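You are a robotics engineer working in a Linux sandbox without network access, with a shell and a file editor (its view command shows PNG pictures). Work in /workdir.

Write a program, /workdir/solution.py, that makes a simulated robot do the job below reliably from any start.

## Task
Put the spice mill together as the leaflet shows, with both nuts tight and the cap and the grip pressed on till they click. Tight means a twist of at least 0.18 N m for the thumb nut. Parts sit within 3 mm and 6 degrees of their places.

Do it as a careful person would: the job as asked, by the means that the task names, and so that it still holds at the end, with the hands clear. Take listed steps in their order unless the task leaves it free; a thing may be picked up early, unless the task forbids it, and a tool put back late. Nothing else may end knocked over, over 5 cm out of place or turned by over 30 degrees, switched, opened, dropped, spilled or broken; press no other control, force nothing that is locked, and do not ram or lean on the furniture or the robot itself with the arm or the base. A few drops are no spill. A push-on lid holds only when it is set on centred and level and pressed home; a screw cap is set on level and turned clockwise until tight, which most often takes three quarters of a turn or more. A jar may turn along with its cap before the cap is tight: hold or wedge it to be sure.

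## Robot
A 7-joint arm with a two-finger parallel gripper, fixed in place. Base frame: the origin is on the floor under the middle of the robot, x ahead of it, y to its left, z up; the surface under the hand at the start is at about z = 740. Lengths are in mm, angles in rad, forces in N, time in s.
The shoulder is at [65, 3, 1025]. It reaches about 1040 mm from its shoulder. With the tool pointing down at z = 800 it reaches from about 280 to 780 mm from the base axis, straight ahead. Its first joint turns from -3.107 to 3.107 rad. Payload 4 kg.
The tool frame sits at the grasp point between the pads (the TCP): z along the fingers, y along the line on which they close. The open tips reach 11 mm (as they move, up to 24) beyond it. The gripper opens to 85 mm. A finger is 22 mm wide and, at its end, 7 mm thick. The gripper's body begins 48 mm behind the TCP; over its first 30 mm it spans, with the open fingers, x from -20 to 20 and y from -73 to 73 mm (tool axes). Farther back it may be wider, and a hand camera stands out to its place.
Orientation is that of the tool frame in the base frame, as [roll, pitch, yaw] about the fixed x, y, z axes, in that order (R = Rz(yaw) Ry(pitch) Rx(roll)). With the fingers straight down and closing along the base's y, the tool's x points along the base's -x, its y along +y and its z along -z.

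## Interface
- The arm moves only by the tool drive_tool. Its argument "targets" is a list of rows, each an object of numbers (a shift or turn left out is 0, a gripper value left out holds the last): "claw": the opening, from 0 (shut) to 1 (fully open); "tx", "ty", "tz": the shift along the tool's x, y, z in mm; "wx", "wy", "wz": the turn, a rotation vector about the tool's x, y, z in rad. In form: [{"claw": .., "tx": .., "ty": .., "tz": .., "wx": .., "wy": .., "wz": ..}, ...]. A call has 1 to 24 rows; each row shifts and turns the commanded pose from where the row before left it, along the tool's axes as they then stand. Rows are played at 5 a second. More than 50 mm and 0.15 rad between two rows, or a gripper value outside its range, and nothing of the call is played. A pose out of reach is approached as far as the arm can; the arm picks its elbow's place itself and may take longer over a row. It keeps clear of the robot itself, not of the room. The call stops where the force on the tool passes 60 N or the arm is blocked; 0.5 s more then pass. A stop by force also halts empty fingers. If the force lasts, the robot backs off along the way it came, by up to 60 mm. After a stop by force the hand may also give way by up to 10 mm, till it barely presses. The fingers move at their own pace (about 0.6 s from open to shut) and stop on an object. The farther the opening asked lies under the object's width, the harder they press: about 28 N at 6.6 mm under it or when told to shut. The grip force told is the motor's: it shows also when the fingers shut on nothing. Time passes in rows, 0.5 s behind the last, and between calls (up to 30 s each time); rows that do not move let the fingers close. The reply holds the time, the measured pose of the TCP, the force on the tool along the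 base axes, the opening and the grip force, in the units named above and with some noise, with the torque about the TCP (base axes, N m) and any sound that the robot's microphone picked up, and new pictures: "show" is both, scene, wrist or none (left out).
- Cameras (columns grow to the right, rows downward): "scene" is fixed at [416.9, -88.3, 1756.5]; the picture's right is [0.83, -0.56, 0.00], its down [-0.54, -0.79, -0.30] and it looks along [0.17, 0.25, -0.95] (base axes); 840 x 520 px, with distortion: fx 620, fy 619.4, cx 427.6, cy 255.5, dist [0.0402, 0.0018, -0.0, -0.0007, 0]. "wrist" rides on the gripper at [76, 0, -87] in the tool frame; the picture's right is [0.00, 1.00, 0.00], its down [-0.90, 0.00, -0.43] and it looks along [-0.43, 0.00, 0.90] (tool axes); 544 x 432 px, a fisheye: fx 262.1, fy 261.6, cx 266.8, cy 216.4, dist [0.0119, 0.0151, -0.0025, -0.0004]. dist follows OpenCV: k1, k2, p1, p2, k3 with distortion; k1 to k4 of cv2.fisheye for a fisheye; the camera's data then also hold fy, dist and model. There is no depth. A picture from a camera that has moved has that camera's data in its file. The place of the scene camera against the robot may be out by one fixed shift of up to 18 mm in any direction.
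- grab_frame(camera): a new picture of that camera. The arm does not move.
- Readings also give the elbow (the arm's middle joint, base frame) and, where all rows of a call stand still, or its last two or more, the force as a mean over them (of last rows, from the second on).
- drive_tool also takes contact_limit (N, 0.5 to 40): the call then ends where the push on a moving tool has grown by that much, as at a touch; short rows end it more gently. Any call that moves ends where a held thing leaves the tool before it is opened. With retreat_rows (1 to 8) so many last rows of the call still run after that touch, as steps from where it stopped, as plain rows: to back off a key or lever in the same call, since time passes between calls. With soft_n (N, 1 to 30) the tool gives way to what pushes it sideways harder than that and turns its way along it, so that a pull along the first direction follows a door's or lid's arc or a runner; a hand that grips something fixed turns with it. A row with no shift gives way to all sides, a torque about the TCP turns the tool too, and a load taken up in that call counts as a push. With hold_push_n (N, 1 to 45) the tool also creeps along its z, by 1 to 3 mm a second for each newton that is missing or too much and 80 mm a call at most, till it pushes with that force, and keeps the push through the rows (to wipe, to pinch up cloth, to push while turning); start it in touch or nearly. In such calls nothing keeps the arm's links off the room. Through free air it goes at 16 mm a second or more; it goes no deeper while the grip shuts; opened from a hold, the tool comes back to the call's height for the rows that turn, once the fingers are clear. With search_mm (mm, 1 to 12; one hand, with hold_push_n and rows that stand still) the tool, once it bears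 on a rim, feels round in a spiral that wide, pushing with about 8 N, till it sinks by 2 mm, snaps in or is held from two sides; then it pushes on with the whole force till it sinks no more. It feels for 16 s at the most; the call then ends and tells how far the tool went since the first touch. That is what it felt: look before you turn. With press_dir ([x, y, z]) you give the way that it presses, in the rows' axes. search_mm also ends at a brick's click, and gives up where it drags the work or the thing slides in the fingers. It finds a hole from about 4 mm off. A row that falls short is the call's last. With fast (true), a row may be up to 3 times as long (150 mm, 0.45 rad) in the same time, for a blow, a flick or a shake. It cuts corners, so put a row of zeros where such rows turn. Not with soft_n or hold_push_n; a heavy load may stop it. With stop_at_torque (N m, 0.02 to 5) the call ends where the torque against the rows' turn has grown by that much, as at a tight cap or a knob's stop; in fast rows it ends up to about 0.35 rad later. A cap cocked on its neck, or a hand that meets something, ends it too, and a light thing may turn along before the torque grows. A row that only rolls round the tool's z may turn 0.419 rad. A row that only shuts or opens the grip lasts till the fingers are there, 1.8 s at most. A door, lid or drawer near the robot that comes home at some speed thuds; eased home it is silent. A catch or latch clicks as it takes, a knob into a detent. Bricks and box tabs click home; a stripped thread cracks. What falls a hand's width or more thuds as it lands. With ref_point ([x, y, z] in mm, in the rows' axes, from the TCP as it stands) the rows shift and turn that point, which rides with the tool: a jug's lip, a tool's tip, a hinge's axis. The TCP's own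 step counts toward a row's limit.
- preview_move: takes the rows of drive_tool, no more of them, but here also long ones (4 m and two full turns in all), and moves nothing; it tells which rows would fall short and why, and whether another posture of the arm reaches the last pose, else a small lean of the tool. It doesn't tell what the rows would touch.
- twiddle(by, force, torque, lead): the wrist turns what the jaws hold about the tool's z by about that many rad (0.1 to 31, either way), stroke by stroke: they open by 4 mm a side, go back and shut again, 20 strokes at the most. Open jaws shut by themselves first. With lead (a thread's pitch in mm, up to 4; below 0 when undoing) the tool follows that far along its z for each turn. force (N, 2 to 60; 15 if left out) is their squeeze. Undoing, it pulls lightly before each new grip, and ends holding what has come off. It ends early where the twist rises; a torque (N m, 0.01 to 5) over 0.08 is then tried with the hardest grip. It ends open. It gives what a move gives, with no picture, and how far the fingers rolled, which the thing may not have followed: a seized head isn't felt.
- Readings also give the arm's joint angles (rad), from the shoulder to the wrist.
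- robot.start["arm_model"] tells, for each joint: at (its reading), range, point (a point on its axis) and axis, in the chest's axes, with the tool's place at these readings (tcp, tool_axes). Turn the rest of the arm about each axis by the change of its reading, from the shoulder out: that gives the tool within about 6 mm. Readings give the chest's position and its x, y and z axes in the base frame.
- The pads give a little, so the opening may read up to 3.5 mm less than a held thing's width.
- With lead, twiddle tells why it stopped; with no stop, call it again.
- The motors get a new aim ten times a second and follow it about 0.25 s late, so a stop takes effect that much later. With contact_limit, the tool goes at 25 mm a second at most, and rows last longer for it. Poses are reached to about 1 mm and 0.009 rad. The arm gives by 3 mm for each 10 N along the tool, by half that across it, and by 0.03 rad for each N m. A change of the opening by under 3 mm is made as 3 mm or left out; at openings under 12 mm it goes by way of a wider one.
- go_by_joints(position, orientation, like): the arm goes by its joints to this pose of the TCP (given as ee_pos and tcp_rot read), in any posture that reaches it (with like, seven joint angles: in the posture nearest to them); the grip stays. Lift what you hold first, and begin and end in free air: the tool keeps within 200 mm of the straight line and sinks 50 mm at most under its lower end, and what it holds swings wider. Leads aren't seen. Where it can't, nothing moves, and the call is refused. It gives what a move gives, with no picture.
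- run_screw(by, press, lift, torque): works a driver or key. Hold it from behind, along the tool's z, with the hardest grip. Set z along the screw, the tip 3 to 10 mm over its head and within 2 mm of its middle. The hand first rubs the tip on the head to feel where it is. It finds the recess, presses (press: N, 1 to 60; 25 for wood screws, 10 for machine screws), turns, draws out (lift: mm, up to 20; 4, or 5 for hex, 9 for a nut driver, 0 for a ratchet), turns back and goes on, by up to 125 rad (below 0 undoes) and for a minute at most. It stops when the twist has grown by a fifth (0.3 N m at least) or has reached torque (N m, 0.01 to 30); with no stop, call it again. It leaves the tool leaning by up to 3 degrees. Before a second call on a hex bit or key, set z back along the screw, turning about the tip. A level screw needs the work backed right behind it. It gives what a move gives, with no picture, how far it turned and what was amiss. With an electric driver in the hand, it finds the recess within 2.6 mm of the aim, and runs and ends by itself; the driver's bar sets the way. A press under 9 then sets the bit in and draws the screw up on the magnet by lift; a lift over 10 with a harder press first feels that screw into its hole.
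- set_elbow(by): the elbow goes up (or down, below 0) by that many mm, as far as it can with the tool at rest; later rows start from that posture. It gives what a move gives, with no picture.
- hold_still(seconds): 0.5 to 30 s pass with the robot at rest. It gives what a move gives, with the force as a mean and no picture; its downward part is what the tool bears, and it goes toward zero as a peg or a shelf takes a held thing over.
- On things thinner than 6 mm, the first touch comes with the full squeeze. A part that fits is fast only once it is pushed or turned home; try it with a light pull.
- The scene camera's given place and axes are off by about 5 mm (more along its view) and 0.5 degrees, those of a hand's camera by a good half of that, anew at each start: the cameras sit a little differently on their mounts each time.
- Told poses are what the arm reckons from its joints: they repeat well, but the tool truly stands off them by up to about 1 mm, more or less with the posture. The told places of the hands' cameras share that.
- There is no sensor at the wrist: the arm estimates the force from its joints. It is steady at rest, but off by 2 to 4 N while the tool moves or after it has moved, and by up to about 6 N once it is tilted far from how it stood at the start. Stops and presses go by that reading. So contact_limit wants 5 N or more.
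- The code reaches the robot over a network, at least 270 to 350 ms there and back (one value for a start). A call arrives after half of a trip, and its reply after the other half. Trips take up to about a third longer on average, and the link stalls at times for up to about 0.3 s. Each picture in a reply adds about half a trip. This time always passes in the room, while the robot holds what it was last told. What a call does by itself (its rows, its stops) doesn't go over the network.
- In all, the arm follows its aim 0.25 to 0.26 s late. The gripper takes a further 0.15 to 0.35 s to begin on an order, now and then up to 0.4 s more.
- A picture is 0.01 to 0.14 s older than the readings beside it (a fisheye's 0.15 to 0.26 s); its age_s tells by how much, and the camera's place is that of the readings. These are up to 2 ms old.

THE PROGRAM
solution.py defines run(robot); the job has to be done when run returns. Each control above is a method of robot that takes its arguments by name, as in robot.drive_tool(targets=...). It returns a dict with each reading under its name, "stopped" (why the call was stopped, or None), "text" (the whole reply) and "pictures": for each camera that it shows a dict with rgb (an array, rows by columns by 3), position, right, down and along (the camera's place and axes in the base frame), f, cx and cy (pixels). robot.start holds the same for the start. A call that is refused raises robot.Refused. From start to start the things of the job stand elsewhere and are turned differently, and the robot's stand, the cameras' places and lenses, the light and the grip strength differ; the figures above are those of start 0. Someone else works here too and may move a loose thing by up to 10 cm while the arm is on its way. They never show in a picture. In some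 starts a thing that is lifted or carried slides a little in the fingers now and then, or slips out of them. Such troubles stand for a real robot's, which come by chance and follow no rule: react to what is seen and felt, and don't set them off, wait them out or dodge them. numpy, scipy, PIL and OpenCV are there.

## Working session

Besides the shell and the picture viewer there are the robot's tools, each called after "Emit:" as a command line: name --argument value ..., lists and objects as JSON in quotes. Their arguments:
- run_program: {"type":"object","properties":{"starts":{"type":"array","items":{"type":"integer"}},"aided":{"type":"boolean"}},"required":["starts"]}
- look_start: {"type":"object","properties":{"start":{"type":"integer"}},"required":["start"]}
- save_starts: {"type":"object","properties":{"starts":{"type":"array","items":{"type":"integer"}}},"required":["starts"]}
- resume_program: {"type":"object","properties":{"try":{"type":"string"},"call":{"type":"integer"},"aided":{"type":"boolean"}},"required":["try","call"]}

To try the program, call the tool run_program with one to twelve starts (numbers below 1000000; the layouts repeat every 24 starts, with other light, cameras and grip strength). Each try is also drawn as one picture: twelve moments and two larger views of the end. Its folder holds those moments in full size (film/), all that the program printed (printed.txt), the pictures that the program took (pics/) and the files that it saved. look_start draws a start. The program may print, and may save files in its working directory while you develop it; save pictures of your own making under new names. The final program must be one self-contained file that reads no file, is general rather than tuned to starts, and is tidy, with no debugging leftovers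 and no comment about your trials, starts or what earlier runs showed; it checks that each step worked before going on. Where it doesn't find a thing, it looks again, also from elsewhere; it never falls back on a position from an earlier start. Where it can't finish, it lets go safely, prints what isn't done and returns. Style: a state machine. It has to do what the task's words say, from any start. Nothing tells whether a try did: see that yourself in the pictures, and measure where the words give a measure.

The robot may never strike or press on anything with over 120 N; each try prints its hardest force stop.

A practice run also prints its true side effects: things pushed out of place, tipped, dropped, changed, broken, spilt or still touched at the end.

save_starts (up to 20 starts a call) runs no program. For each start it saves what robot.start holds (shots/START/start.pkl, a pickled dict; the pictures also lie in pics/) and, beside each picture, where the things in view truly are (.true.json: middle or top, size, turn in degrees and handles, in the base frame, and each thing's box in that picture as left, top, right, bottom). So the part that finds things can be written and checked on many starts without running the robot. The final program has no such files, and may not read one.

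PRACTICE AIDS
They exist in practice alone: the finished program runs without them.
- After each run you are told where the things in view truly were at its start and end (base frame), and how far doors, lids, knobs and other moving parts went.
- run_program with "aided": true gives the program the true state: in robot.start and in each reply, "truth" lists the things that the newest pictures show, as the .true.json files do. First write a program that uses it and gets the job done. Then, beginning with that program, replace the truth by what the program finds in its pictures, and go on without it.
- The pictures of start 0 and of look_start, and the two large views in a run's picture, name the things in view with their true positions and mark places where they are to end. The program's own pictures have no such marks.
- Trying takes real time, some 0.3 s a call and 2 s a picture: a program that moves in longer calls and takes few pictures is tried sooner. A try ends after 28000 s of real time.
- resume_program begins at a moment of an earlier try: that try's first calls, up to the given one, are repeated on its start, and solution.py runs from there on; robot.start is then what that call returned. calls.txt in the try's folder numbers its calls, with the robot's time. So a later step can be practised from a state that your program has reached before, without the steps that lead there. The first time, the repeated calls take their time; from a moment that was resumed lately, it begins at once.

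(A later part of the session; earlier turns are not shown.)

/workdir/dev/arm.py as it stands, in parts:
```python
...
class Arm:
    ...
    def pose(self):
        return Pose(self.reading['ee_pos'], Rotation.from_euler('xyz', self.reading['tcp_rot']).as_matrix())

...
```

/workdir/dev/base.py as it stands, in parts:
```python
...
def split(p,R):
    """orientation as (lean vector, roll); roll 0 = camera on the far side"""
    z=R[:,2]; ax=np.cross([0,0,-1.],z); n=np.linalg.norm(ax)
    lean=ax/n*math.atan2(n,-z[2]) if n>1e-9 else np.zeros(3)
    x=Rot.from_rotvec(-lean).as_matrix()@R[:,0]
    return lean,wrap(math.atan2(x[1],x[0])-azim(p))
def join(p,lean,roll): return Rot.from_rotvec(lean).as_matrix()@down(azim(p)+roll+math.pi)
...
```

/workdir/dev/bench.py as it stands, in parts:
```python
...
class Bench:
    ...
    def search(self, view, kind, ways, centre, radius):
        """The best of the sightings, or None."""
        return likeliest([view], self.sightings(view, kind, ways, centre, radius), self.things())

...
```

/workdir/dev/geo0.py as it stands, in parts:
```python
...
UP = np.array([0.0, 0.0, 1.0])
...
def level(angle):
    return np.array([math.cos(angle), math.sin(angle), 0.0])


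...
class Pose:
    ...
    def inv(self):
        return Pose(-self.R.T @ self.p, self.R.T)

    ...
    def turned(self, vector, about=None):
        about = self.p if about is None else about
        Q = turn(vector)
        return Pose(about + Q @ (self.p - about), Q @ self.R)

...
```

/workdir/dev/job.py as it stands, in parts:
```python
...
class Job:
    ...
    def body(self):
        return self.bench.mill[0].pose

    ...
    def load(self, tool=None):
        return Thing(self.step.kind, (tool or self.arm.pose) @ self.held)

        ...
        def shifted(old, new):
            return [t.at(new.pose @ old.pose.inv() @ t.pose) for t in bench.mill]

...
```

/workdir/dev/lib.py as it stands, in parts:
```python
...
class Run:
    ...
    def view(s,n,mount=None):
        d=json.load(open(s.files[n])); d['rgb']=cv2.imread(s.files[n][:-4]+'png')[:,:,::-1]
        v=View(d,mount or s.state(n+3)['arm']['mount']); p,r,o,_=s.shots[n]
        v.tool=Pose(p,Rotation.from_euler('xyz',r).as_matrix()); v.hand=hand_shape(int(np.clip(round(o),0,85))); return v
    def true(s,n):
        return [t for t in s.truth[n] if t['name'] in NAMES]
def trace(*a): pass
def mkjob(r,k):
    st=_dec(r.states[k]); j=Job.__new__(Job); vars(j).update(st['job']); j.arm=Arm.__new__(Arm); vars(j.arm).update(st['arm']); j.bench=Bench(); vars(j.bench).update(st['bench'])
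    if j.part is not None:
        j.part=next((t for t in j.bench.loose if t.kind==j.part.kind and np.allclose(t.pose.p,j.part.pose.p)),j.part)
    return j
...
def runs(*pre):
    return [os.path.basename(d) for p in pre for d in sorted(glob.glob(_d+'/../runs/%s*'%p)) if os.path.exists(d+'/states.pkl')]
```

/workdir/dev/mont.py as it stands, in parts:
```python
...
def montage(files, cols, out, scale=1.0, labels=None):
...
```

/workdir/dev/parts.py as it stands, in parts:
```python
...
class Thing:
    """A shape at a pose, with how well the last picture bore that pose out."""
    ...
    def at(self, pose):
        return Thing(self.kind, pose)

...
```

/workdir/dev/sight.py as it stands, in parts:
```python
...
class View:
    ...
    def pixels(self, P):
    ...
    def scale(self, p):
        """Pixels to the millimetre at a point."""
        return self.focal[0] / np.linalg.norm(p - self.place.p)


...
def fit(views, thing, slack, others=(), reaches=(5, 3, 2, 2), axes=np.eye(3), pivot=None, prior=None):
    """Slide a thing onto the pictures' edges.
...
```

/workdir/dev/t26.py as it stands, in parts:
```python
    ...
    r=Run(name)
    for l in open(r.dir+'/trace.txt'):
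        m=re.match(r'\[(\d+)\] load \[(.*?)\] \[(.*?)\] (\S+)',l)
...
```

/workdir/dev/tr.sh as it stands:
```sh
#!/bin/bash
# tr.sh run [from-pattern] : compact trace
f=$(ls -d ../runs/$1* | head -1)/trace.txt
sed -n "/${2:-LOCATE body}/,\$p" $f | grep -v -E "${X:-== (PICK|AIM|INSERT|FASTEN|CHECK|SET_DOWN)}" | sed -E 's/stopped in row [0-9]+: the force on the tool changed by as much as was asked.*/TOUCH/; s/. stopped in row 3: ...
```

```bash
cd /workdir/dev; X='search [a-z]+ (\(|None)' W=220 ./tr.sh 023_start217 "LOCATE second" | head -44
```

```text
[123] == LOCATE second thumb nut t=547 cpu=61 mb=511
[124] close [169.29 690.46 751.79] [0.62 -0.3 -0.04] -22.68 0.00 0.77
[124] == PICK second thumb nut t=553 cpu=61 mb=511
[124] grasp [169.29 690.46 770.99] ([-0. 0. 0.], 0.28) 43.30 False ([-0. 0. 0.], 0.13)
[126] leg 8 [0.11 0.44 0.01] (-0.40, 0.90, -0.80)
[127] leg 0 [0.51 0.44 -0.29] (-0.80, 0.50, -0.70)
[131] closed [-0.53 -0. -0.39] 24.40 33.60 (-0.30, 0.50, -1.30)
[132] == AIM second thumb nut t=569 cpu=61 mb=511
[134] load [0.65 0.04 0.12] [0. 0.35 -0. ] 0.29
[134] mill [368.72 395.16 739.47] [-0.11 0.2 -0.02] 0.14 0.83
[134] == SET_DOWN second thumb nut t=577 cpu=62 mb=511
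[136] load [2.04 0.21 6.13] [0. -0. -0.] 0.26
[137] SETBACK the arm has come to a limit 
[137] == RECOVER second thumb nut t=588 cpu=63 mb=511
[138] == SET_DOWN second thumb nut t=589 cpu=63 mb=511
[139] load [-0.1 0.05 -0.36] [-0. -0. 0.] 0.26
[140] SETBACK the arm has come to a limit 
[140] == RECOVER second thumb nut t=594 cpu=63 mb=511
[141] == SET_DOWN second thumb nut t=595 cpu=63 mb=511
[142] load [-0.05 0.05 -0.25] [-0. -0. 0.] 0.25
[143] SETBACK the arm has come to a limit 
[143] == RECOVER second thumb nut t=600 cpu=63 mb=511
[144] == SET_DOWN second thumb nut t=601 cpu=63 mb=511
[145] load [0.08 0.02 -0.01] [-0. -0. 0.] 0.23
[145] SETBACK it cannot be made out in the fingers 
[145] == RECOVER second thumb nut t=604 cpu=64 mb=511
[146] == SET_DOWN second thumb nut t=605 cpu=64 mb=511
[147] load [-0.89 0.07 0.3 ] [-0. -0.09 0. ] 0.29
[148] SETBACK the arm has come to a limit 
[148] == RECOVER second thumb nut t=610 cpu=64 mb=511
[149] == SET_DOWN second thumb nut t=611 cpu=64 mb=511
[150] load [-0. 0.04 -0.19] [-0. 0. 0.] 0.24
[150] SETBACK it cannot be made out in the fingers 
[150] == RECOVER second thumb nut t=614 cpu=64 mb=511
[151] == SET_DOWN second thumb nut t=615 cpu=64 mb=511
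[152] load [-0.02 -0. -0.24] [-0. 0. 0.] 0.24
[152] SETBACK it cannot be made out in the fingers 
[152] == GIVE_UP second thumb nut t=617 cpu=64 mb=511
[154] load [-0.02 -0.07 -0.24] [-0. 0. 0.] 0.25
```

```bash
cd /workdir/dev; cat show.py; S=1.6 C=2 python show.py 023_start217 134 136 139 145
```

```text
"""show.py run n [n...] : overlay of the believed state on the pictures of these calls"""
from lib import *
import sys
r=Run(sys.argv[1]+'*'); ims=[]
scale=float(os.environ.get('S',1.5))
for n in map(int,sys.argv[2:]):
    v=r.view(n); st=r.state(n); j=st['job']; T=list(st['bench']['mill'])+[t for t in st['bench']['loose']]
    if j['held'] is not None and r.shots[n][2]<80: T.append(Thing(STEPS[len(st['bench']['mill'])].kind,v.tool@j['held']))
    im=overlay(v,[] if os.environ.get('RAW') else T,scale,False); cv2.putText(im,str(n),(5,25),0,0.8,(255,255,255),2); ims.append(im)
montage(ims,int(os.environ.get('C',2)),'m1.png')
```

View /workdir/dev/m1.png

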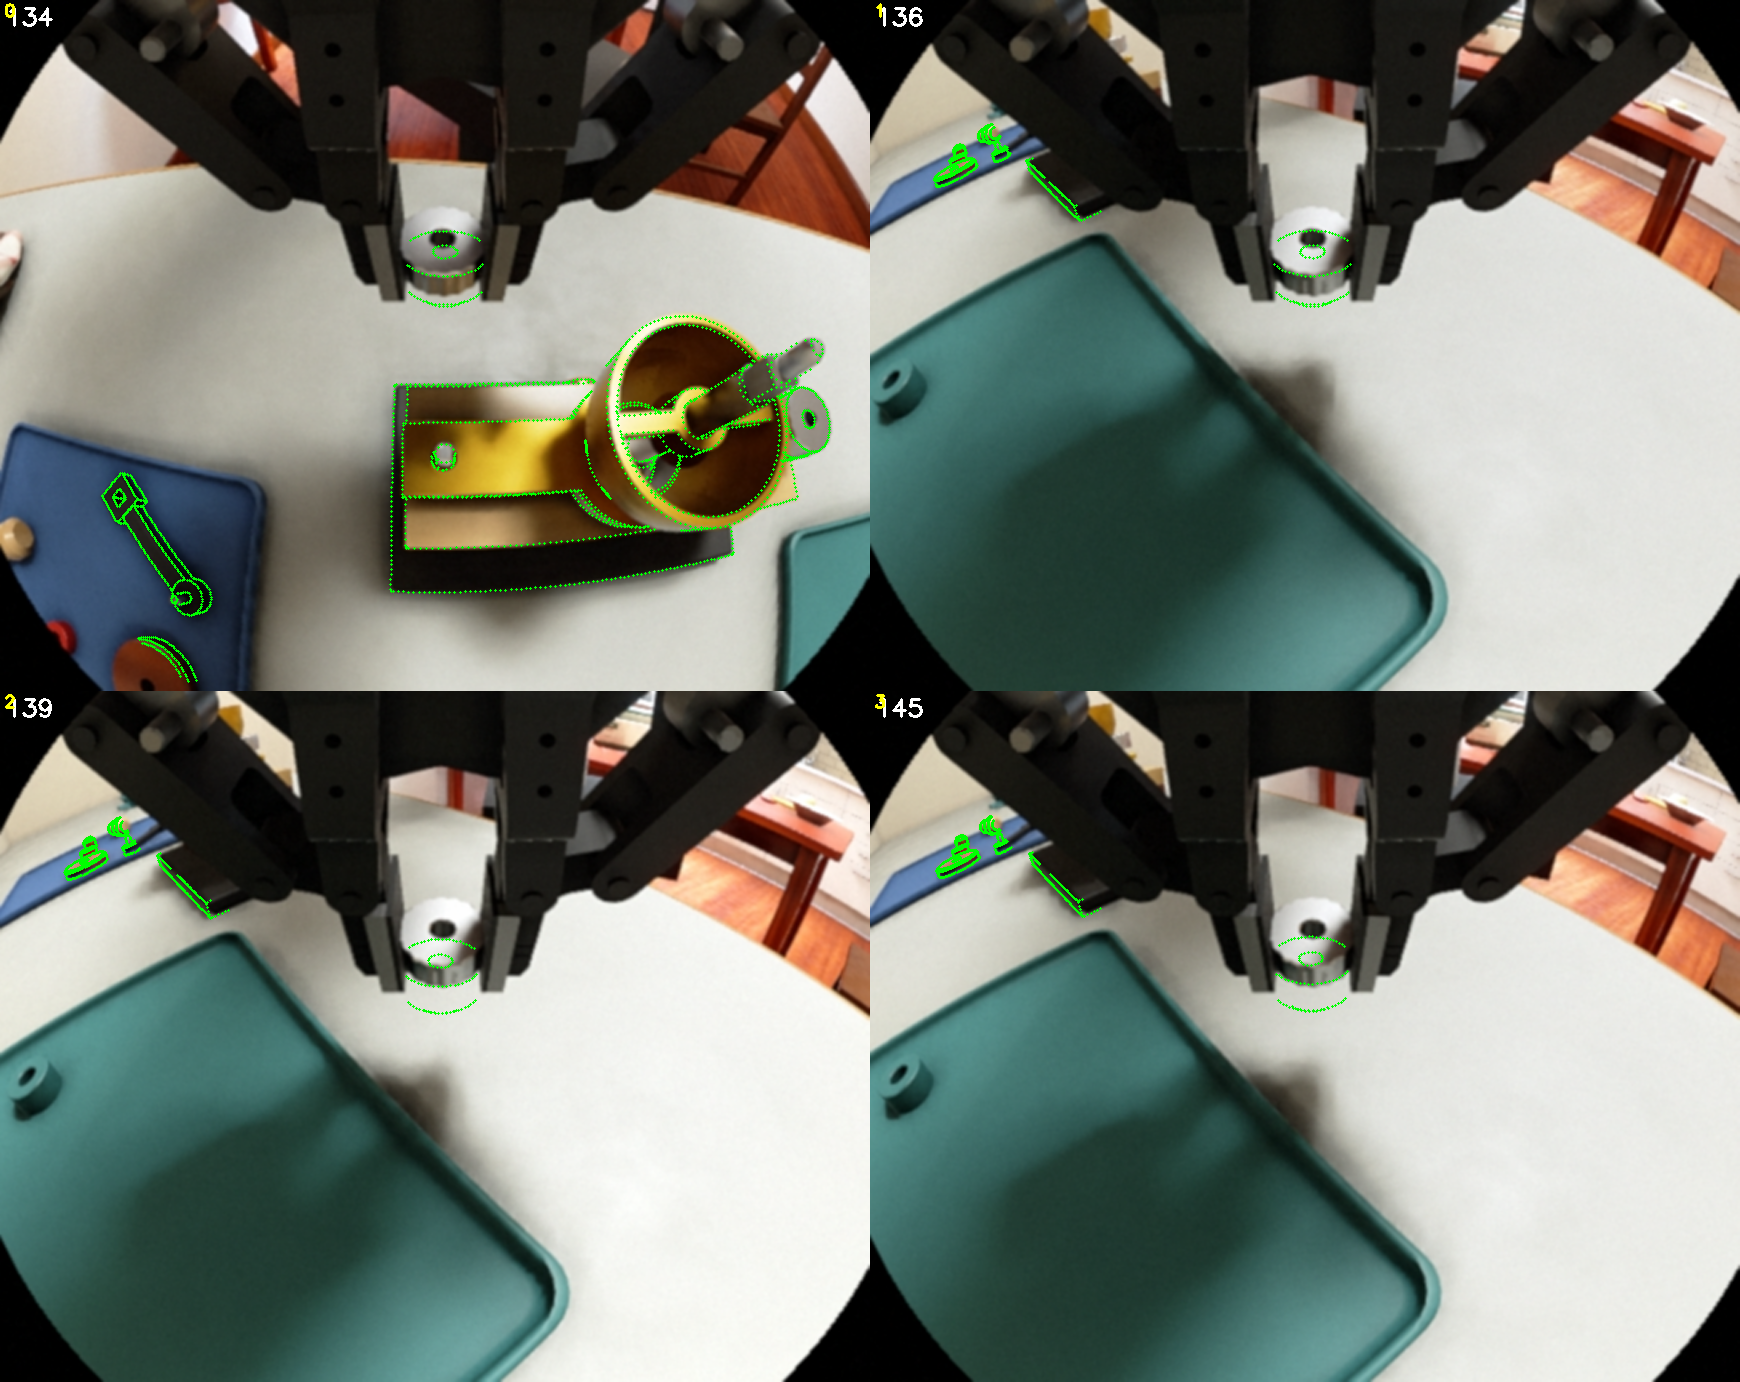

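```bash
cd /workdir/dev; grep -E "^\[(25[5-9]|26[0-7])\]" ../runs/023_start215/calls.log | sed -E 's/\| (joint angles|elbow|chest [a-z]+|joints allow)[^|]*//g' | cut -c1-330; S=1.3 C=2 python show.py 023_start215 257 267
```

```text
[255] drive_tool {'contact_limit': 7} 6 -> time_s: 1043.4 | ee_pos: [563.8, -73.5, 945.4] | tcp_rot: [3.138, 0.003, 0.009] | ft_force: [1.0, -1.2, 4.4] | moment: [0.11, 0.2, -0.02] | opening: 27.6 | grip_force: 22.5 
[256] drive_tool {} 1 -> time_s: 1044.9 | ee_pos: [563.7, -73.8, 944.2] | tcp_rot: [-3.14, 0.0, 0.008] | ft_force: [1.0, 0.4, 1.7] | mean force: [0.97, -0.18, 2.52] | moment: [0.05, 0.2, 0.01] | opening: 46.4 | grip_force: 0.0 
[257] drive_tool {'show': 'wrist'} 6 -> time_s: 1047.0 | ee_pos: [562.9, -73.9, 989.8] | tcp_rot: [-3.14, -0.002, 0.008] | ft_force: [-0.3, 0.1, 1.4] | mean force: [-0.66, -0.05, 1.54] | moment: [0.1, 0.02, -0.06] | opening: 46.4 | grip_force: 0.0 
[258] drive_tool {} 19 -> time_s: 1052.3 | ee_pos: [498.4, -122.5, 917.1] | tcp_rot: [-1.572, 0.0, -0.918] | ft_force: [0.5, 1.1, 5.0] | mean force: [0.26, 1.29, 4.49] | moment: [-0.41, 0.52, -0.3] | opening: 70.4 | grip_force: 0.1 
[259] drive_tool {'contact_limit': 9.0} 7 -> time_s: 1054.8 | ee_pos: [525.3, -101.4, 917.2] | tcp_rot: [-1.572, 0.0, -0.918] | ft_force: [1.0, 1.7, 5.0] | moment: [-0.58, 0.57, -0.26] | opening: 70.4 | grip_force: 0.1 
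[260] drive_tool {'contact_limit': 9.0} 6 -> time_s: 1056.9 | ee_pos: [548.6, -84.7, 917.0] | tcp_rot: [-1.572, 0.0, -0.917] | ft_force: [0.5, -1.7, 3.7] | moment: [-0.28, 0.26, -0.02] | opening: 70.4 | grip_force: 0.1 
[261] drive_tool {'contact_limit': 9.0} 4 -> time_s: 1058.5 | ee_pos: [554.2, -79.8, 916.8] | tcp_rot: [-1.572, 0.0, -0.918] | ft_force: [0.7, -1.4, 4.2] | moment: [-0.31, 0.46, 0.0] | opening: 70.4 | grip_force: 0.0 
[262] drive_tool {} 1 -> time_s: 1059.8 | ee_pos: [554.1, -79.9, 917.1] | tcp_rot: [-1.572, 0.0, -0.918] | ft_force: [0.8, -1.4, 4.8] | mean force: [0.81, -1.5, 4.54] | moment: [-0.32, 0.49, -0.01] | opening: 52.4 | grip_force: 0.2 
[263] drive_tool {} 1 -> time_s: 1065.7 | ee_pos: [554.1, -80.2, 917.5] | tcp_rot: [-1.573, 0.005, -0.918] | ft_force: [0.2, -2.1, 7.3] | mean force: [0.01, -2.12, 7.04] | moment: [-0.28, 0.44, 0.03] | opening: 51.6 | grip_force: 21.7 
[264] drive_tool {} 3 -> time_s: 1067.2 | ee_pos: [554.1, -80.2, 917.5] | tcp_rot: [-1.573, 0.005, -0.918] | ft_force: [0.1, -2.1, 7.4] | mean force: [0.07, -2.09, 7.33] | moment: [-0.29, 0.45, 0.02] | opening: 51.6 | grip_force: 21.4 
[265] drive_tool {} 1 -> time_s: 1068.7 | ee_pos: [554.3, -80.2, 916.4] | tcp_rot: [-1.581, 0.004, -0.918] | ft_force: [0.7, -0.8, 4.4] | mean force: [0.3, -1.41, 5.88] | moment: [-0.56, 0.44, -0.09] | opening: 70.4 | grip_force: 0.0 
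[266] drive_tool {} 6 -> time_s: 1070.9 | ee_pos: [518.7, -107.1, 917.5] | tcp_rot: [-1.579, 0.002, -0.918] | ft_force: [0.7, 2.1, 2.7] | mean force: [0.23, 2.17, 2.86] | moment: [-0.13, 0.15, -0.47] | opening: 70.4 | grip_force: 0.1 
[267] drive_tool {'show': 'wrist'} 18 -> time_s: 1075.4 | ee_pos: [560.1, -73.5, 988.5] | tcp_rot: [3.136, 0.004, -0.147] | ft_force: [-1.4, -0.1, 2.3] | mean force: [-1.95, 0.16, 2.34] | moment: [0.17, -0.12, 0.0] | opening: 85.2 | grip_force: 0.1 
```

View /workdir/dev/m1.png

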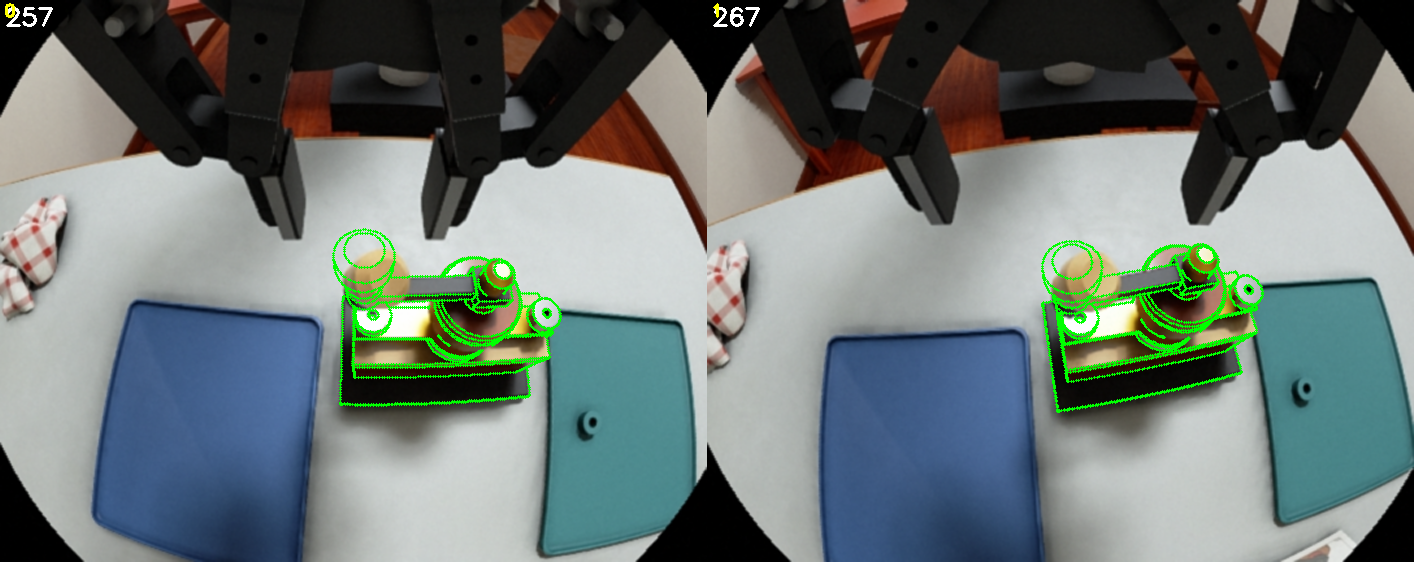

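```bash
cd /workdir/dev; X='search [a-z]+ (\(|None)|== (RECOVER|LOCATE|EXAMINE|PICK)' W=170 ./tr.sh 023_start218 "LOCATE grinding" | head -48
```

```text
[50] close [564.16 224.33 754.88] [-0.09 -0.22 0.24] 0.32 0.01 0.80
[50] grasp [564.16 224.33 776.47] ([-0. -0. 0.], 0.11) 72 False ([0. -0. 0.], 0.00)
[52] leg 8 [0.14 0.27 0.53] (1.10, -0.90, -0.50)
[53] leg 0 [-0.06 -0.23 -0.17] (1.90, 0.70, 1.10)
[54] closed [0.03 -0. 0.13] 0.00 32.60 (1.90, 0.60, 1.00)
[54] SETBACK the fingers did not close on it 
[57] == SURVEY grinding ring t=197 cpu=44 mb=512
[61] examined 3 [603.7 238.26 755.49] [-0.31 -1.09 0.88] -6.75 0.23 0.79
[61] grasp [603.7 238.23 777.12] ([0. -0. 0.], 2.09) 72 False ([0. 0. 0.], 0.00)
[63] leg 8 [-0.39 -0.62 -0.52] (-0.50, -0.30, -1.30)
[67] leg 0 [-0.8 -0.13 4.88] (1.60, 0.30, 3.40)
[67] SETBACK something is in the way of the fingers 
[73] examined 3 [604.01 238.13 755.58] [0.31 -0.13 0.09] 4.26 0.47 0.71
[73] grasp [603.9 237.99 777.18] ([0.01 -0.01 0. ], 2.02) 72 False ([0. 0. 0.], 0.00)
[75] leg 8 [0.04 -0.24 0.72] (-0.20, 0.40, 0.30)
[79] leg 0 [0.5 0.41 4.62] (1.00, 0.80, 1.70)
[79] SETBACK something is in the way of the fingers 
[85] examined 3 [603.58 238.33 755.24] [-0.44 0.2 -0.34] -5.24 0.30 0.76
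[85] grasp [603.55 238.34 776.89] ([0. -0. 0.], 2.11) 72 False ([0. -0.01 0. ], 0.00)
[87] leg 8 [0.25 0.06 -0.19] (-1.20, 0.10, -0.20)
[91] leg 0 [0.35 -0.04 5.01] (-0.50, -0.90, 1.10)
[91] SETBACK something is in the way of the fingers 
[97] examined 3 [603.79 238.31 755.14] [0.22 -0.02 -0.1 ] 2.67 0.41 0.80
[97] grasp [603.71 238.2 776.76] ([0. -0. 0.], 1.99) 72 False ([0. 0. 0.], 0.00)
[99] leg 8 [0.03 -0.26 0.04] (-0.30, -0.20, 0.40)
[103] leg 0 [-0.01 -0.1 4.74] (1.50, 0.20, 2.70)
[103] SETBACK something is in the way of the fingers 
[109] examined 3 [603.84 237.99 755.41] [0.05 -0.32 0.27] -0.08 0.26 0.76
[109] grasp [601.43 237.32 778.37] ([0.04 -0.14 0. ], -0.15) 72 False ([0.01 -0.15 0. ], 0.00)
[111] leg 8 [0.12 -0.6 -0.88] (0.50, 1.20, 0.10)
[112] leg 0 [0.07 0.48 1.43] (-0.50, -0.30, 0.50)
[113] closed [-0.32 0. 1.2 ] 52.40 42.60 (-0.80, 0.10, 0.50)
[114] == AIM grinding ring t=372 cpu=66 mb=512
[115] load [-0.32 -0.42 -0.4 ] [-0. -0. 0.] 0.54
[115] mill [554.15 32.08 740.05] [0.08 -0.07 -0.08] -0.01 0.71
[115] guide [-0.19 0.1 82.24] 180.16 0.72
[115] == INSERT grinding ring t=377 cpu=67 mb=512
[117] leg 17 [0.11 -1.08 -1.59] (1.10, 1.20, -1.10)
[118] leg 12 [0.21 0.42 -0.59] (0.30, -0.10, -0.90)
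[120] in 0.60 [-0.17 -0.38 72.41] (0.70, -0.30, 0.50) None
[122] == CHECK grinding ring t=390 cpu=67 mb=512
[122] mill [554.14 32.28 740.05] [-0.01 0.2 -0. ] 0.03 0.74
[122] check [-0.53 -0.18 71.86] 0.55 74.91 0.61 (0.61, 0.55, 0.32, 0.31, 0.29)
[123] close [647.57 210.19 804.58] [-1.94 0.13 -0.03] 87.47 0.00 0.67
[123] grasp [647.57 210.19 823.97] ([0. 0. 0.], 0.14) 27.80 False ([0. -0. 0.], 0.53)
[125] leg 8 [0.03 -0.59 1.13] (0.70, -0.20, 0.50)
[126] leg 0 [-0.07 -0.09 -0.27] (0.80, -0.50, 0.80)
[127] closed [0.06 -0. -0.07] 9.90 42.70 (1.00, -1.60, 1.20)
```

```bash
cd /workdir/dev; cat > zoom.py <<'E'
"""zoom.py run x y z halfsize n [n...] : raw crops round a point"""
from lib import *
import sys
r=Run(sys.argv[1]+'*'); p=np.array(list(map(float,sys.argv[2:5]))); h=float(sys.argv[5]); ims=[]
size=int(os.environ.get('PX',330))
for n in (map(int,sys.argv[6:]) if sys.argv[6]!='from' else [k for k in sorted(r.files) if int(sys.argv[7])<=k<=int(sys.argv[8])]):
    v=r.view(n); u=v.pixels(p); w=h*v.scale(p); s=size/(2*w)
    M=np.array([[-s,0,size/2+s*u[0]],[0,-s,size/2+s*u[1]]])
    im=cv2.warpAffine(cv2.imread(r.files[n][:-4]+'png'),M,(size,size),flags=cv2.INTER_CUBIC)
    cv2.putText(im,str(n),(25,25),0,0.7,(0,255,0),2); ims.append(im)
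montage(ims,int(os.environ.get('C',4)),'m1.png')
E
python zoom.py 023_start215 562 -70 915 55 from 251 292; X='leg ' W=170 ./tr.sh 023_start215 "SETBACK it cannot be made out in its place" | head -30
```

```text
[267] SETBACK it cannot be made out in its place 
[267] == RECOVER crank grip t=1075 cpu=67 mb=511
[269] == LOCATE crank grip t=1079 cpu=67 mb=511
[269] == EXAMINE crank grip t=1079 cpu=67 mb=511
[272] examined 3 [567.89 -71.25 929.22] [5.68 2.51 6.81] 128.25 21.18 0.33
[272] SETBACK it is not where it seemed to be 
[272] == RECOVER crank grip t=1091 cpu=72 mb=511
[274] == LOCATE crank grip t=1099 cpu=72 mb=511
[274] == SURVEY crank grip t=1099 cpu=72 mb=511
[275] search grip ([735.82 -88.77 753.99], 0.30, 1.57)
[275] == LOCATE crank grip t=1104 cpu=75 mb=511
[275] == EXAMINE crank grip t=1104 cpu=75 mb=511
[278] examined 3 [736.2 -94.1 771.16] [0.38 -5.33 17.17] 97.34 96.13 0.06
[278] SETBACK it is not where it seemed to be 
[278] == RECOVER crank grip t=1120 cpu=77 mb=511
[280] == LOCATE crank grip t=1125 cpu=77 mb=511
[280] == SURVEY crank grip t=1125 cpu=77 mb=511
[281] search grip ([666.01 -95.84 753.99], 0.29, 1.57)
[281] == LOCATE crank grip t=1130 cpu=80 mb=511
[281] == EXAMINE crank grip t=1130 cpu=80 mb=511
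[284] examined 3 [663.92 -104.08 771.82] [-2.1 -8.24 17.84] -119.34 63.78 0.06
[284] SETBACK it is not where it seemed to be 
[284] == RECOVER crank grip t=1145 cpu=82 mb=511
[286] == LOCATE crank grip t=1150 cpu=82 mb=511
[286] == SURVEY crank grip t=1150 cpu=82 mb=511
[287] search grip ([617.38 -116.75 753.99], 0.28, 1.57)
[287] == LOCATE crank grip t=1155 cpu=85 mb=511
[287] == EXAMINE crank grip t=1155 cpu=85 mb=511
[289] examined 2 [615.97 -119.84 758.77] [-1.41 -3.08 4.78] 85.46 85.77 0.16
[289] SETBACK it is not where it seemed to be 
```

View /workdir/dev/m1.png

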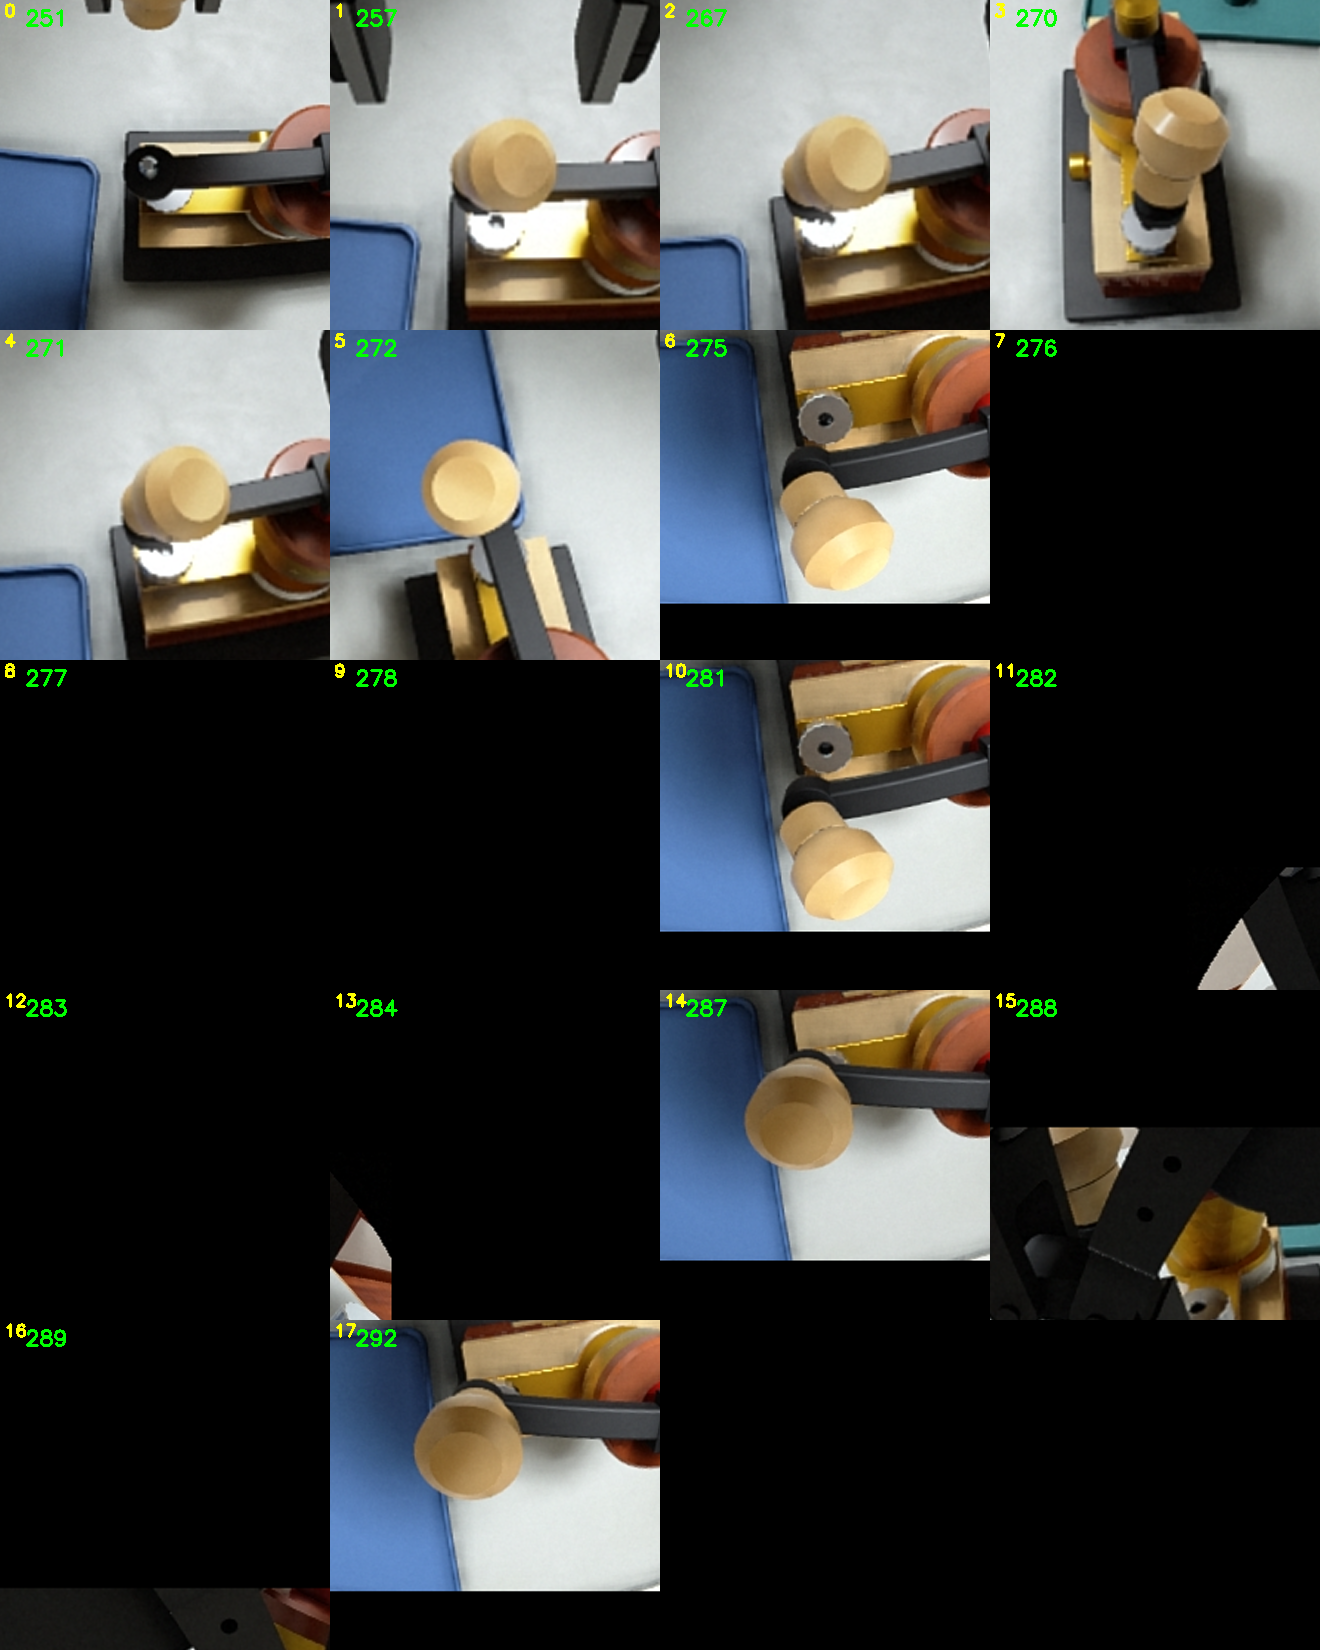

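```bash
cd /workdir/dev; for f in ../runs/0{1,2}*/trace.txt; do awk -v f=$(basename $(dirname $f)) '/== /{st=$0} /closed/{c=$1} /stopped: .*left the tool/{sub(/cpu.*/,"",st); match($0,/row [0-9]+/); print f, "closed", c, st, $1, substr($0,RSTART,RLENGTH)}' $f; done; python - <<'E'
import json,glob
t=json.load(open('/workdir/shots/0/pics/000_scene.true.json'))
for x in t['things']:
    if x['name'] in('crank grip','spice catcher','teal mill tray'): print(x)
E
cat > t29.py <<'E'
from lib import *
for name in runs('019','022','023'):
    r=Run(name); ks=[k for k in r.states if k[1]=='PINCH']
    if not ks: continue
    k=ks[0]; j=mkjob(r,k); v=r.view(k[0])
    seat=Thing('grip',j.seat.shifted(UP*5))
    fits=[fit([v],seat.at(seat.pose.turned(level(a)*t,j.seat((0,0,8)))),(1,1,1,0.15,0.15,0.01),j.bench.mill,pivot=j.seat((0,0,8)),prior=seat.pose) for a,t in [(0,0)]+[(k*math.pi/4,t) for k in range(8) for t in (0.12,0.25,0.38)]]
    f=max(fits,key=lambda t:t.match)
    tr=open(r.dir+'/trace.txt').read(); tr=tr[tr.index('INSERT crank grip'):]
    print(name,re.search(r' in (\S+ \[.*?\] \(.*?\) \w+)',tr)[1],'| tilt %.0f'%math.degrees(f.pose.tilt),j.body.inv()(f.pose.p),'%.2f'%f.match,re.search(r'pinched (\S+ \S+)',tr)[1])
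E
python t29.py | sed -E 's/  +/ /g'
```

```text
012_start3 closed [25] [26] == AIM spice catcher t=111  [27] row 1
013_start9 closed [105] [101] == PICK first thumb nut t=297  [106] row 3
013_start9 closed [114] [110] == PICK first thumb nut t=316  [115] row 3
015_start9 closed [90] [91] == AIM hopper t=275  [92] row 10
019_start38 closed [129] [130] == AIM second thumb nut t=564  [131] row 7
019_start38 closed [194] [190] == PICK crank arm t=894  [195] row 3
019_start38 closed [257] [258] == SET_DOWN crank grip t=1078  [259] row 8
022_start35 closed [184] [185] == SET_DOWN crank arm t=884  [186] row 8
023_start213 closed [26] [29] == INSERT spice catcher t=122  [30] row 2
023_start215 closed [124] [125] == AIM second thumb nut t=535  [126] row 6
{'name': 'spice catcher', 'centre': [668.0, 382.0, 762.0], 'size': [102.0, 69.0, 34.0], 'yaw': -93.0, 'tilt': 0, 'foot_top_z': [745.0, 779.0], 'box': [375, 108, 428, 173]}
{'name': 'crank grip', 'centre': [491.0, -104.0, 753.0], 'size': [28.0, 28.0, 34.0], 'yaw': 49.0, 'tilt': 78, 'foot_top_z': [736.0, 770.0], 'box': [464, 425, 480, 448]}
019_start38 -0.73 [ 75.15 0.46 170.96] (-0.30, -0.70, 0.30) None | tilt 8 [ 75.34 0.46 170.52] 0.41 44.30 24.90
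019_start41 0.07 [ 75.94 2.26 171.81] (-0.80, -1.40, -0.50) None | tilt 8 [ 75.43 1.02 170.74] 0.42 44.30 40.00
022_start34 0.19 [ 74.39 2.53 171.94] (-1.20, -1.60, -0.70) None | tilt 4 [ 75.07 4.04 169.48] 0.48 44.50 24.40
022_start35 -0.92 [ 75.33 -0.28 170.82] (0.10, -1.60, 0.70) None | tilt 7 [ 75.31 0.24 170.15] 0.40 44.50 36.80
022_start36 0.33 [ 74.6 1.17 172.01] (0.50, -0.80, 0.30) None | tilt 7 [ 74.11 0.08 170.51] 0.41 44.50 33.90
022_start39 0.03 [ 75.61 1.33 171.74] (0.40, -0.90, 0.50) None | tilt 8 [ 75.72 0.96 170.4 ] 0.40 44.40 40.70
022_start40 -0.08 [ 76.46 -0.33 171.67] (-1.60, -0.20, 1.30) None | tilt 3 [ 76.45 1.32 169.37] 0.57 44.40 29.10
022_start42 -0.09 [ 76.73 1.27 171.62] (1.40, 1.00, 0.10) None | tilt 8 [ 76.54 0.37 170.81] 0.47 44.40 35.90
022_start43 0.27 [ 74.71 1.2 172. ] (0.40, 0.30, 1.40) None | tilt 6 [ 74.74 1.68 170.19] 0.46 44.60 36.70
022_start44 0.28 [ 74.32 -0.09 171.97] (-0.70, 1.50, 1.70) None | tilt 5 [ 74.43 1.52 169.75] 0.45 44.30 45.30
023_start214 -0.36 [ 75.66 -1.72 171.34] (0.40, 0.90, -1.00) None | tilt 7 [ 75.86 -0.24 170.04] 0.46 44.40 40.70
023_start215 1.00 [ 75.27 2.43 172.69] (1.00, -1.20, 4.40) None | tilt 20 [ 76.15 2.29 170.55] 0.25 51.60 21.40
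023_start216 -0.53 [ 75.8 2.88 171.21] (0.60, -0.50, 1.00) None | tilt 7 [ 75.81 2.2 170.61] 0.46 44.50 36.60
023_start218 -0.39 [ 75.12 -2.32 171.35] (0.70, 0.80, -0.50) None | tilt 4 [ 75.37 -0.71 169.63] 0.49 44.30 42.90
023_start219 0.21 [ 75.06 -1.5 171.9 ] (2.00, 1.20, -1.30) None | tilt 4 [ 74.85 -0.1 169.76] 0.45 44.40 27.80
023_start220 0.50 [ 75.2 -0.52 172.17] (0.30, -1.30, 2.50) None | tilt 4 [ 74.87 1.29 169.57] 0.46 44.40 31.00
```

```bash
cd /workdir/dev; cat > t30.py <<'E'
from lib import *
for name in runs('01','02'):
    st=''
    for l in open('../runs/%s/trace.txt'%name):
        if '==' in l: st=' '.join(l.split()[2:-3])
        m=re.match(r'\[(\d+)\] load \[(.*?)\] \[(.*?)\] (\S+)',l)
        if m and int(name[:3])>=15:
            d=np.array(m[2].split(),float); w=np.array(m[3].split(),float)
            if (np.linalg.norm(d)>3 or np.linalg.norm(w)>0.06 or float(m[4])<0.42) and not(name.endswith('217') and int(m[1])>136): print(name,m[1],st,d,w,m[4])
r=Run('023_start217'); k=[k for k in r.states if k[1]=='AIM' and k[0]==132][0]; j=mkjob(r,k); v=r.view(134)
e=j.load(v.tool); res=[]
for x in range(-9,10,2):
  for z in range(-12,8,2):
    f=fit([v],e.at(e.pose.shifted(v.tool.R@(x,0,z))),(1.5,0.8,1.5,0.008,0.012,0.008),axes=v.tool.R); res.append((f.match,v.tool.R.T@(f.middle-e.middle)))
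for m,d in sorted(res,key=lambda r:-r[0])[:6]: print('%.2f'%m,d)
E
python t30.py | sed -E 's/  +/ /g'; grep -E "^\[(12[7-9]|13[0-4])\]" ../runs/023_start217/calls.log | sed -E 's/\| (joint angles|elbow|chest [a-z]+|joints allow|moment|mean force)[^|]*//g' | cut -c1-230;  PX=300 python zoom.py 023_start217 169 690 752 30 124
```

```text
015_start5 29 AIM spice [0.22 0.43 0.16] [-0.01 0.06 -0.01] 0.53
015_start5 199 SET_DOWN second thumb [-1.54 0.1 0.01] [-0. 0. 0.] 0.41
015_start5 210 SET_DOWN second thumb [-0.24 0.23 0. ] [-0. -0. 0.] 0.41
015_start5 221 SET_DOWN second thumb [-0.05 0.1 -0. ] [-0. 0. 0.] 0.40
015_start5 232 SET_DOWN second thumb [ 0.03 -0.05 1.5 ] [0. 0. 0.] 0.38
015_start5 244 SET_DOWN second thumb [-0.02 0.14 0.01] [-0. -0. 0.] 0.41
015_start5 269 SET_DOWN second thumb [-0.23 0.32 -0.01] [-0. 0. 0.] 0.30
015_start5 280 SET_DOWN second thumb [-0.26 0.68 -0. ] [0. 0. 0.] 0.28
015_start5 321 SET_DOWN second thumb [-0.48 0.65 -0. ] [-0. 0. 0.] 0.27
015_start5 355 SET_DOWN second thumb [ 0.21 0.72 -0.24] [0. 0.11 0.01] 0.45
015_start5 366 SET_DOWN second thumb [0.44 0.42 0.19] [-0. 0.1 0. ] 0.46
015_start5 377 SET_DOWN second thumb [-0.2 0.09 -0. ] [ 0. -0. -0.] 0.34
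015_start5 388 SET_DOWN second thumb [ 0.83 0.26 -0.01] [-0. -0. 0.] 0.40
015_start5 399 SET_DOWN second thumb [-0.41 0.41 0. ] [-0. -0. 0.] 0.41
015_start5 410 SET_DOWN second thumb [-0.26 0.29 -0.05] [-0. 0.08 0.01] 0.43
015_start7 43 AIM [-0.86 0.09 4.52] [0.01 0.02 0. ] 0.60
017_start10 53 SET_DOWN spice [ 1.4 -0.28 -0.16] [ 0. 0.01 -0.01] 0.38
017_start11 130 AIM first thumb [-0.74 -0.14 0. ] [-0. -0. 0.] 0.22
017_start11 132 SET_DOWN first thumb [ 0.72 -0.05 0.1 ] [-0. 0.13 0. ] 0.25
017_start13 71 AIM [ 0.79 -0.44 -0. ] [-0.01 -0. -0. ] 0.41
017_start13 196 SET_DOWN first thumb [0.46 0.23 5. ] [-0. -0. -0.] 0.22
017_start13 198 SET_DOWN first thumb [0.51 0.26 5. ] [-0. -0. -0.] 0.23
017_start13 200 GIVE_UP first thumb [ 0.37 -0.02 5. ] [-0. -0. 0.] 0.20
017_start16 132 SET_DOWN first thumb [ 0.36 -0.05 0.67] [-0. 0.24 0. ] 0.26
017_start17 49 AIM spice [-1.19 0.33 6.75] [-0. 0.02 -0. ] 0.41
017_start17 52 SET_DOWN spice [ 0.38 -0. -0.12] [ 0. 0. -0.] 0.41
017_start17 67 AIM spice [-0.65 -0.25 2.45] [-0. -0.03 -0. ] 0.40
017_start17 87 SET_DOWN spice [-1.03 -0.39 -1.23] [-0. 0.03 -0.01] 0.41
017_start17 118 AIM spice [-1.39 0.1 4.74] [-0.02 0.14 -0.01] 0.44
017_start17 121 SET_DOWN spice [-0.27 -0.28 4.96] [0. 0. 0.] 0.46
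017_start17 155 GIVE_UP spice [-0.02 0.26 4.64] [0. 0.01 0. ] 0.23
017_start20 76 AIM [-0.73 -0.48 5.95] [ 0. -0.09 -0. ] 0.43
017_start20 266 AIM first thumb [-3.19 -0.16 -0. ] [-0. 0. -0.] 0.83
018_start11 41 INSERT first thumb [-3.38 -0.36 -0.03] [0. 0. 0.] 0.84
018_start7 29 AIM first thumb [-0.54 0.61 -0.23] [ 0. 0.08 -0. ] 0.46
019_start35 45 AIM deck [-0.75 0.15 3.18] [-0. 0.01 -0. ] 0.74
019_start37 72 AIM spindle [-0.28 0.54 2.99] [-0.01 0. 0. ] 0.43
019_start40 44 AIM deck [1.46 0.15 4.74] [ 0. -0.01 0.02] 0.75
019_start40 73 AIM spindle [0.03 0.19 0.01] [-0.01 -0. -0. ] 0.39
019_start41 74 AIM spindle [-0.74 -0.54 -0.01] [ 0. -0. 0.] 0.41
022_start35 88 AIM hopper [-0.32 0.96 0.14] [-0.02 0.02 0.12] 0.59
022_start35 231 AIM spindle cap [-1.86 0.9 -2.44] [-0. 0. -0.] 0.84
022_start40 72 AIM spindle [-0.26 -0.03 -0. ] [-0.01 -0. -0. ] 0.39
022_start40 129 AIM second thumb nut [-0.06 0.63 4.94] [ 0. 0. -0.] 0.71
022_start40 137 AIM second thumb nut [0.02 0.28 3.31] [-0. 0. -0.] 0.70
022_start40 187 AIM crank arm [-0.79 0.34 1.32] [0.01 0.07 0.01] 0.73
022_start44 46 AIM deck [-1.63 0.06 7.15] [ 0.01 0. -0.01] 0.26
023_start214 69 AIM spindle [-0.65 0.71 2.99] [-0.02 -0.05 -0. ] 0.55
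023_start215 177 AIM red collar [-0.55 0.41 -3.85] [-0. 0. -0.] 0.58
023_start216 72 AIM spindle [-0.32 -0.22 -0. ] [ 0.01 -0.01 0. ] 0.41
023_start217 18 SET_DOWN body [-0.44 -0.94 3. ] [0.01 0.02 0.01] 0.63
023_start217 134 AIM second thumb nut [0.65 0.04 0.12] [ 0. 0.35 -0. ] 0.29
023_start217 136 SET_DOWN second thumb nut [2.04 0.21 6.13] [ 0. -0. -0.] 0.26
023_start218 194 AIM second thumb nut [-0.32 -0.46 -3.14] [-0. 0.01 0. ] 0.78
0.67 [-1.05 0.71 -6.28]
0.64 [ 0.06 0.71 -7.77]
0.63 [-0.43 0.72 -7.32]
0.61 [-1.72 0.56 -5.07]
0.61 [-2.19 0.65 -4.63]
0.60 [-2.23 0.77 -5.22]
[127] drive_tool {'contact_limit': 9.0} 4 -> time_s: 560.3 | ee_pos: [169.8, 690.9, 770.7] | tcp_rot: [-3.141, 0.002, 1.695] | ft_force: [-0.8, 0.5, -0.7] | opening: 43.2 | grip_force: 0.2 
[128] drive_tool {} 1 -> time_s: 562.2 | ee_pos: [169.8, 691.1, 771.0] | tcp_rot: [-3.141, 0.002, 1.695] | ft_force: [-0.6, 0.5, -0.9] | opening: 26.1 | grip_force: 33.7 
[129] drive_tool {} 1 -> time_s: 563.7 | ee_pos: [169.8, 691.1, 771.1] | tcp_rot: [-3.141, 0.002, 1.695] | ft_force: [-0.6, 0.5, -1.1] | opening: 43.9 | grip_force: 0.1 
[130] drive_tool {} 3 -> time_s: 565.2 | ee_pos: [169.7, 691.1, 770.6] | tcp_rot: [3.139, 0.0, 1.96] | ft_force: [-0.5, 0.3, -1.2] | opening: 43.9 | grip_force: 0.1 
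[131] drive_tool {} 1 -> time_s: 567.4 | ee_pos: [169.7, 691.2, 770.6] | tcp_rot: [3.139, 0.0, 1.96] | ft_force: [-0.3, 0.5, -1.3] | opening: 24.4 | grip_force: 33.6 
[132] drive_tool {} 3 -> time_s: 568.8 | ee_pos: [169.5, 690.6, 798.7] | tcp_rot: [3.139, 0.0, 1.96] | ft_force: [-0.6, 1.2, -2.0] | opening: 24.4 | grip_force: 33.7 
[133] drive_tool {} 24 -> time_s: 575.0 | ee_pos: [367.4, 350.6, 955.4] | tcp_rot: [-3.142, 0.001, 1.028] | ft_force: [0.0, 0.6, -1.4] | opening: 24.4 | grip_force: 34.0 
[134] drive_tool {'show': 'wrist'} 7 -> time_s: 577.2 | ee_pos: [389.7, 312.8, 881.1] | tcp_rot: [-3.14, 0.0, 0.894] | ft_force: [0.0, 0.4, 0.2] | opening: 23.8 | grip_force: 34.1 
```

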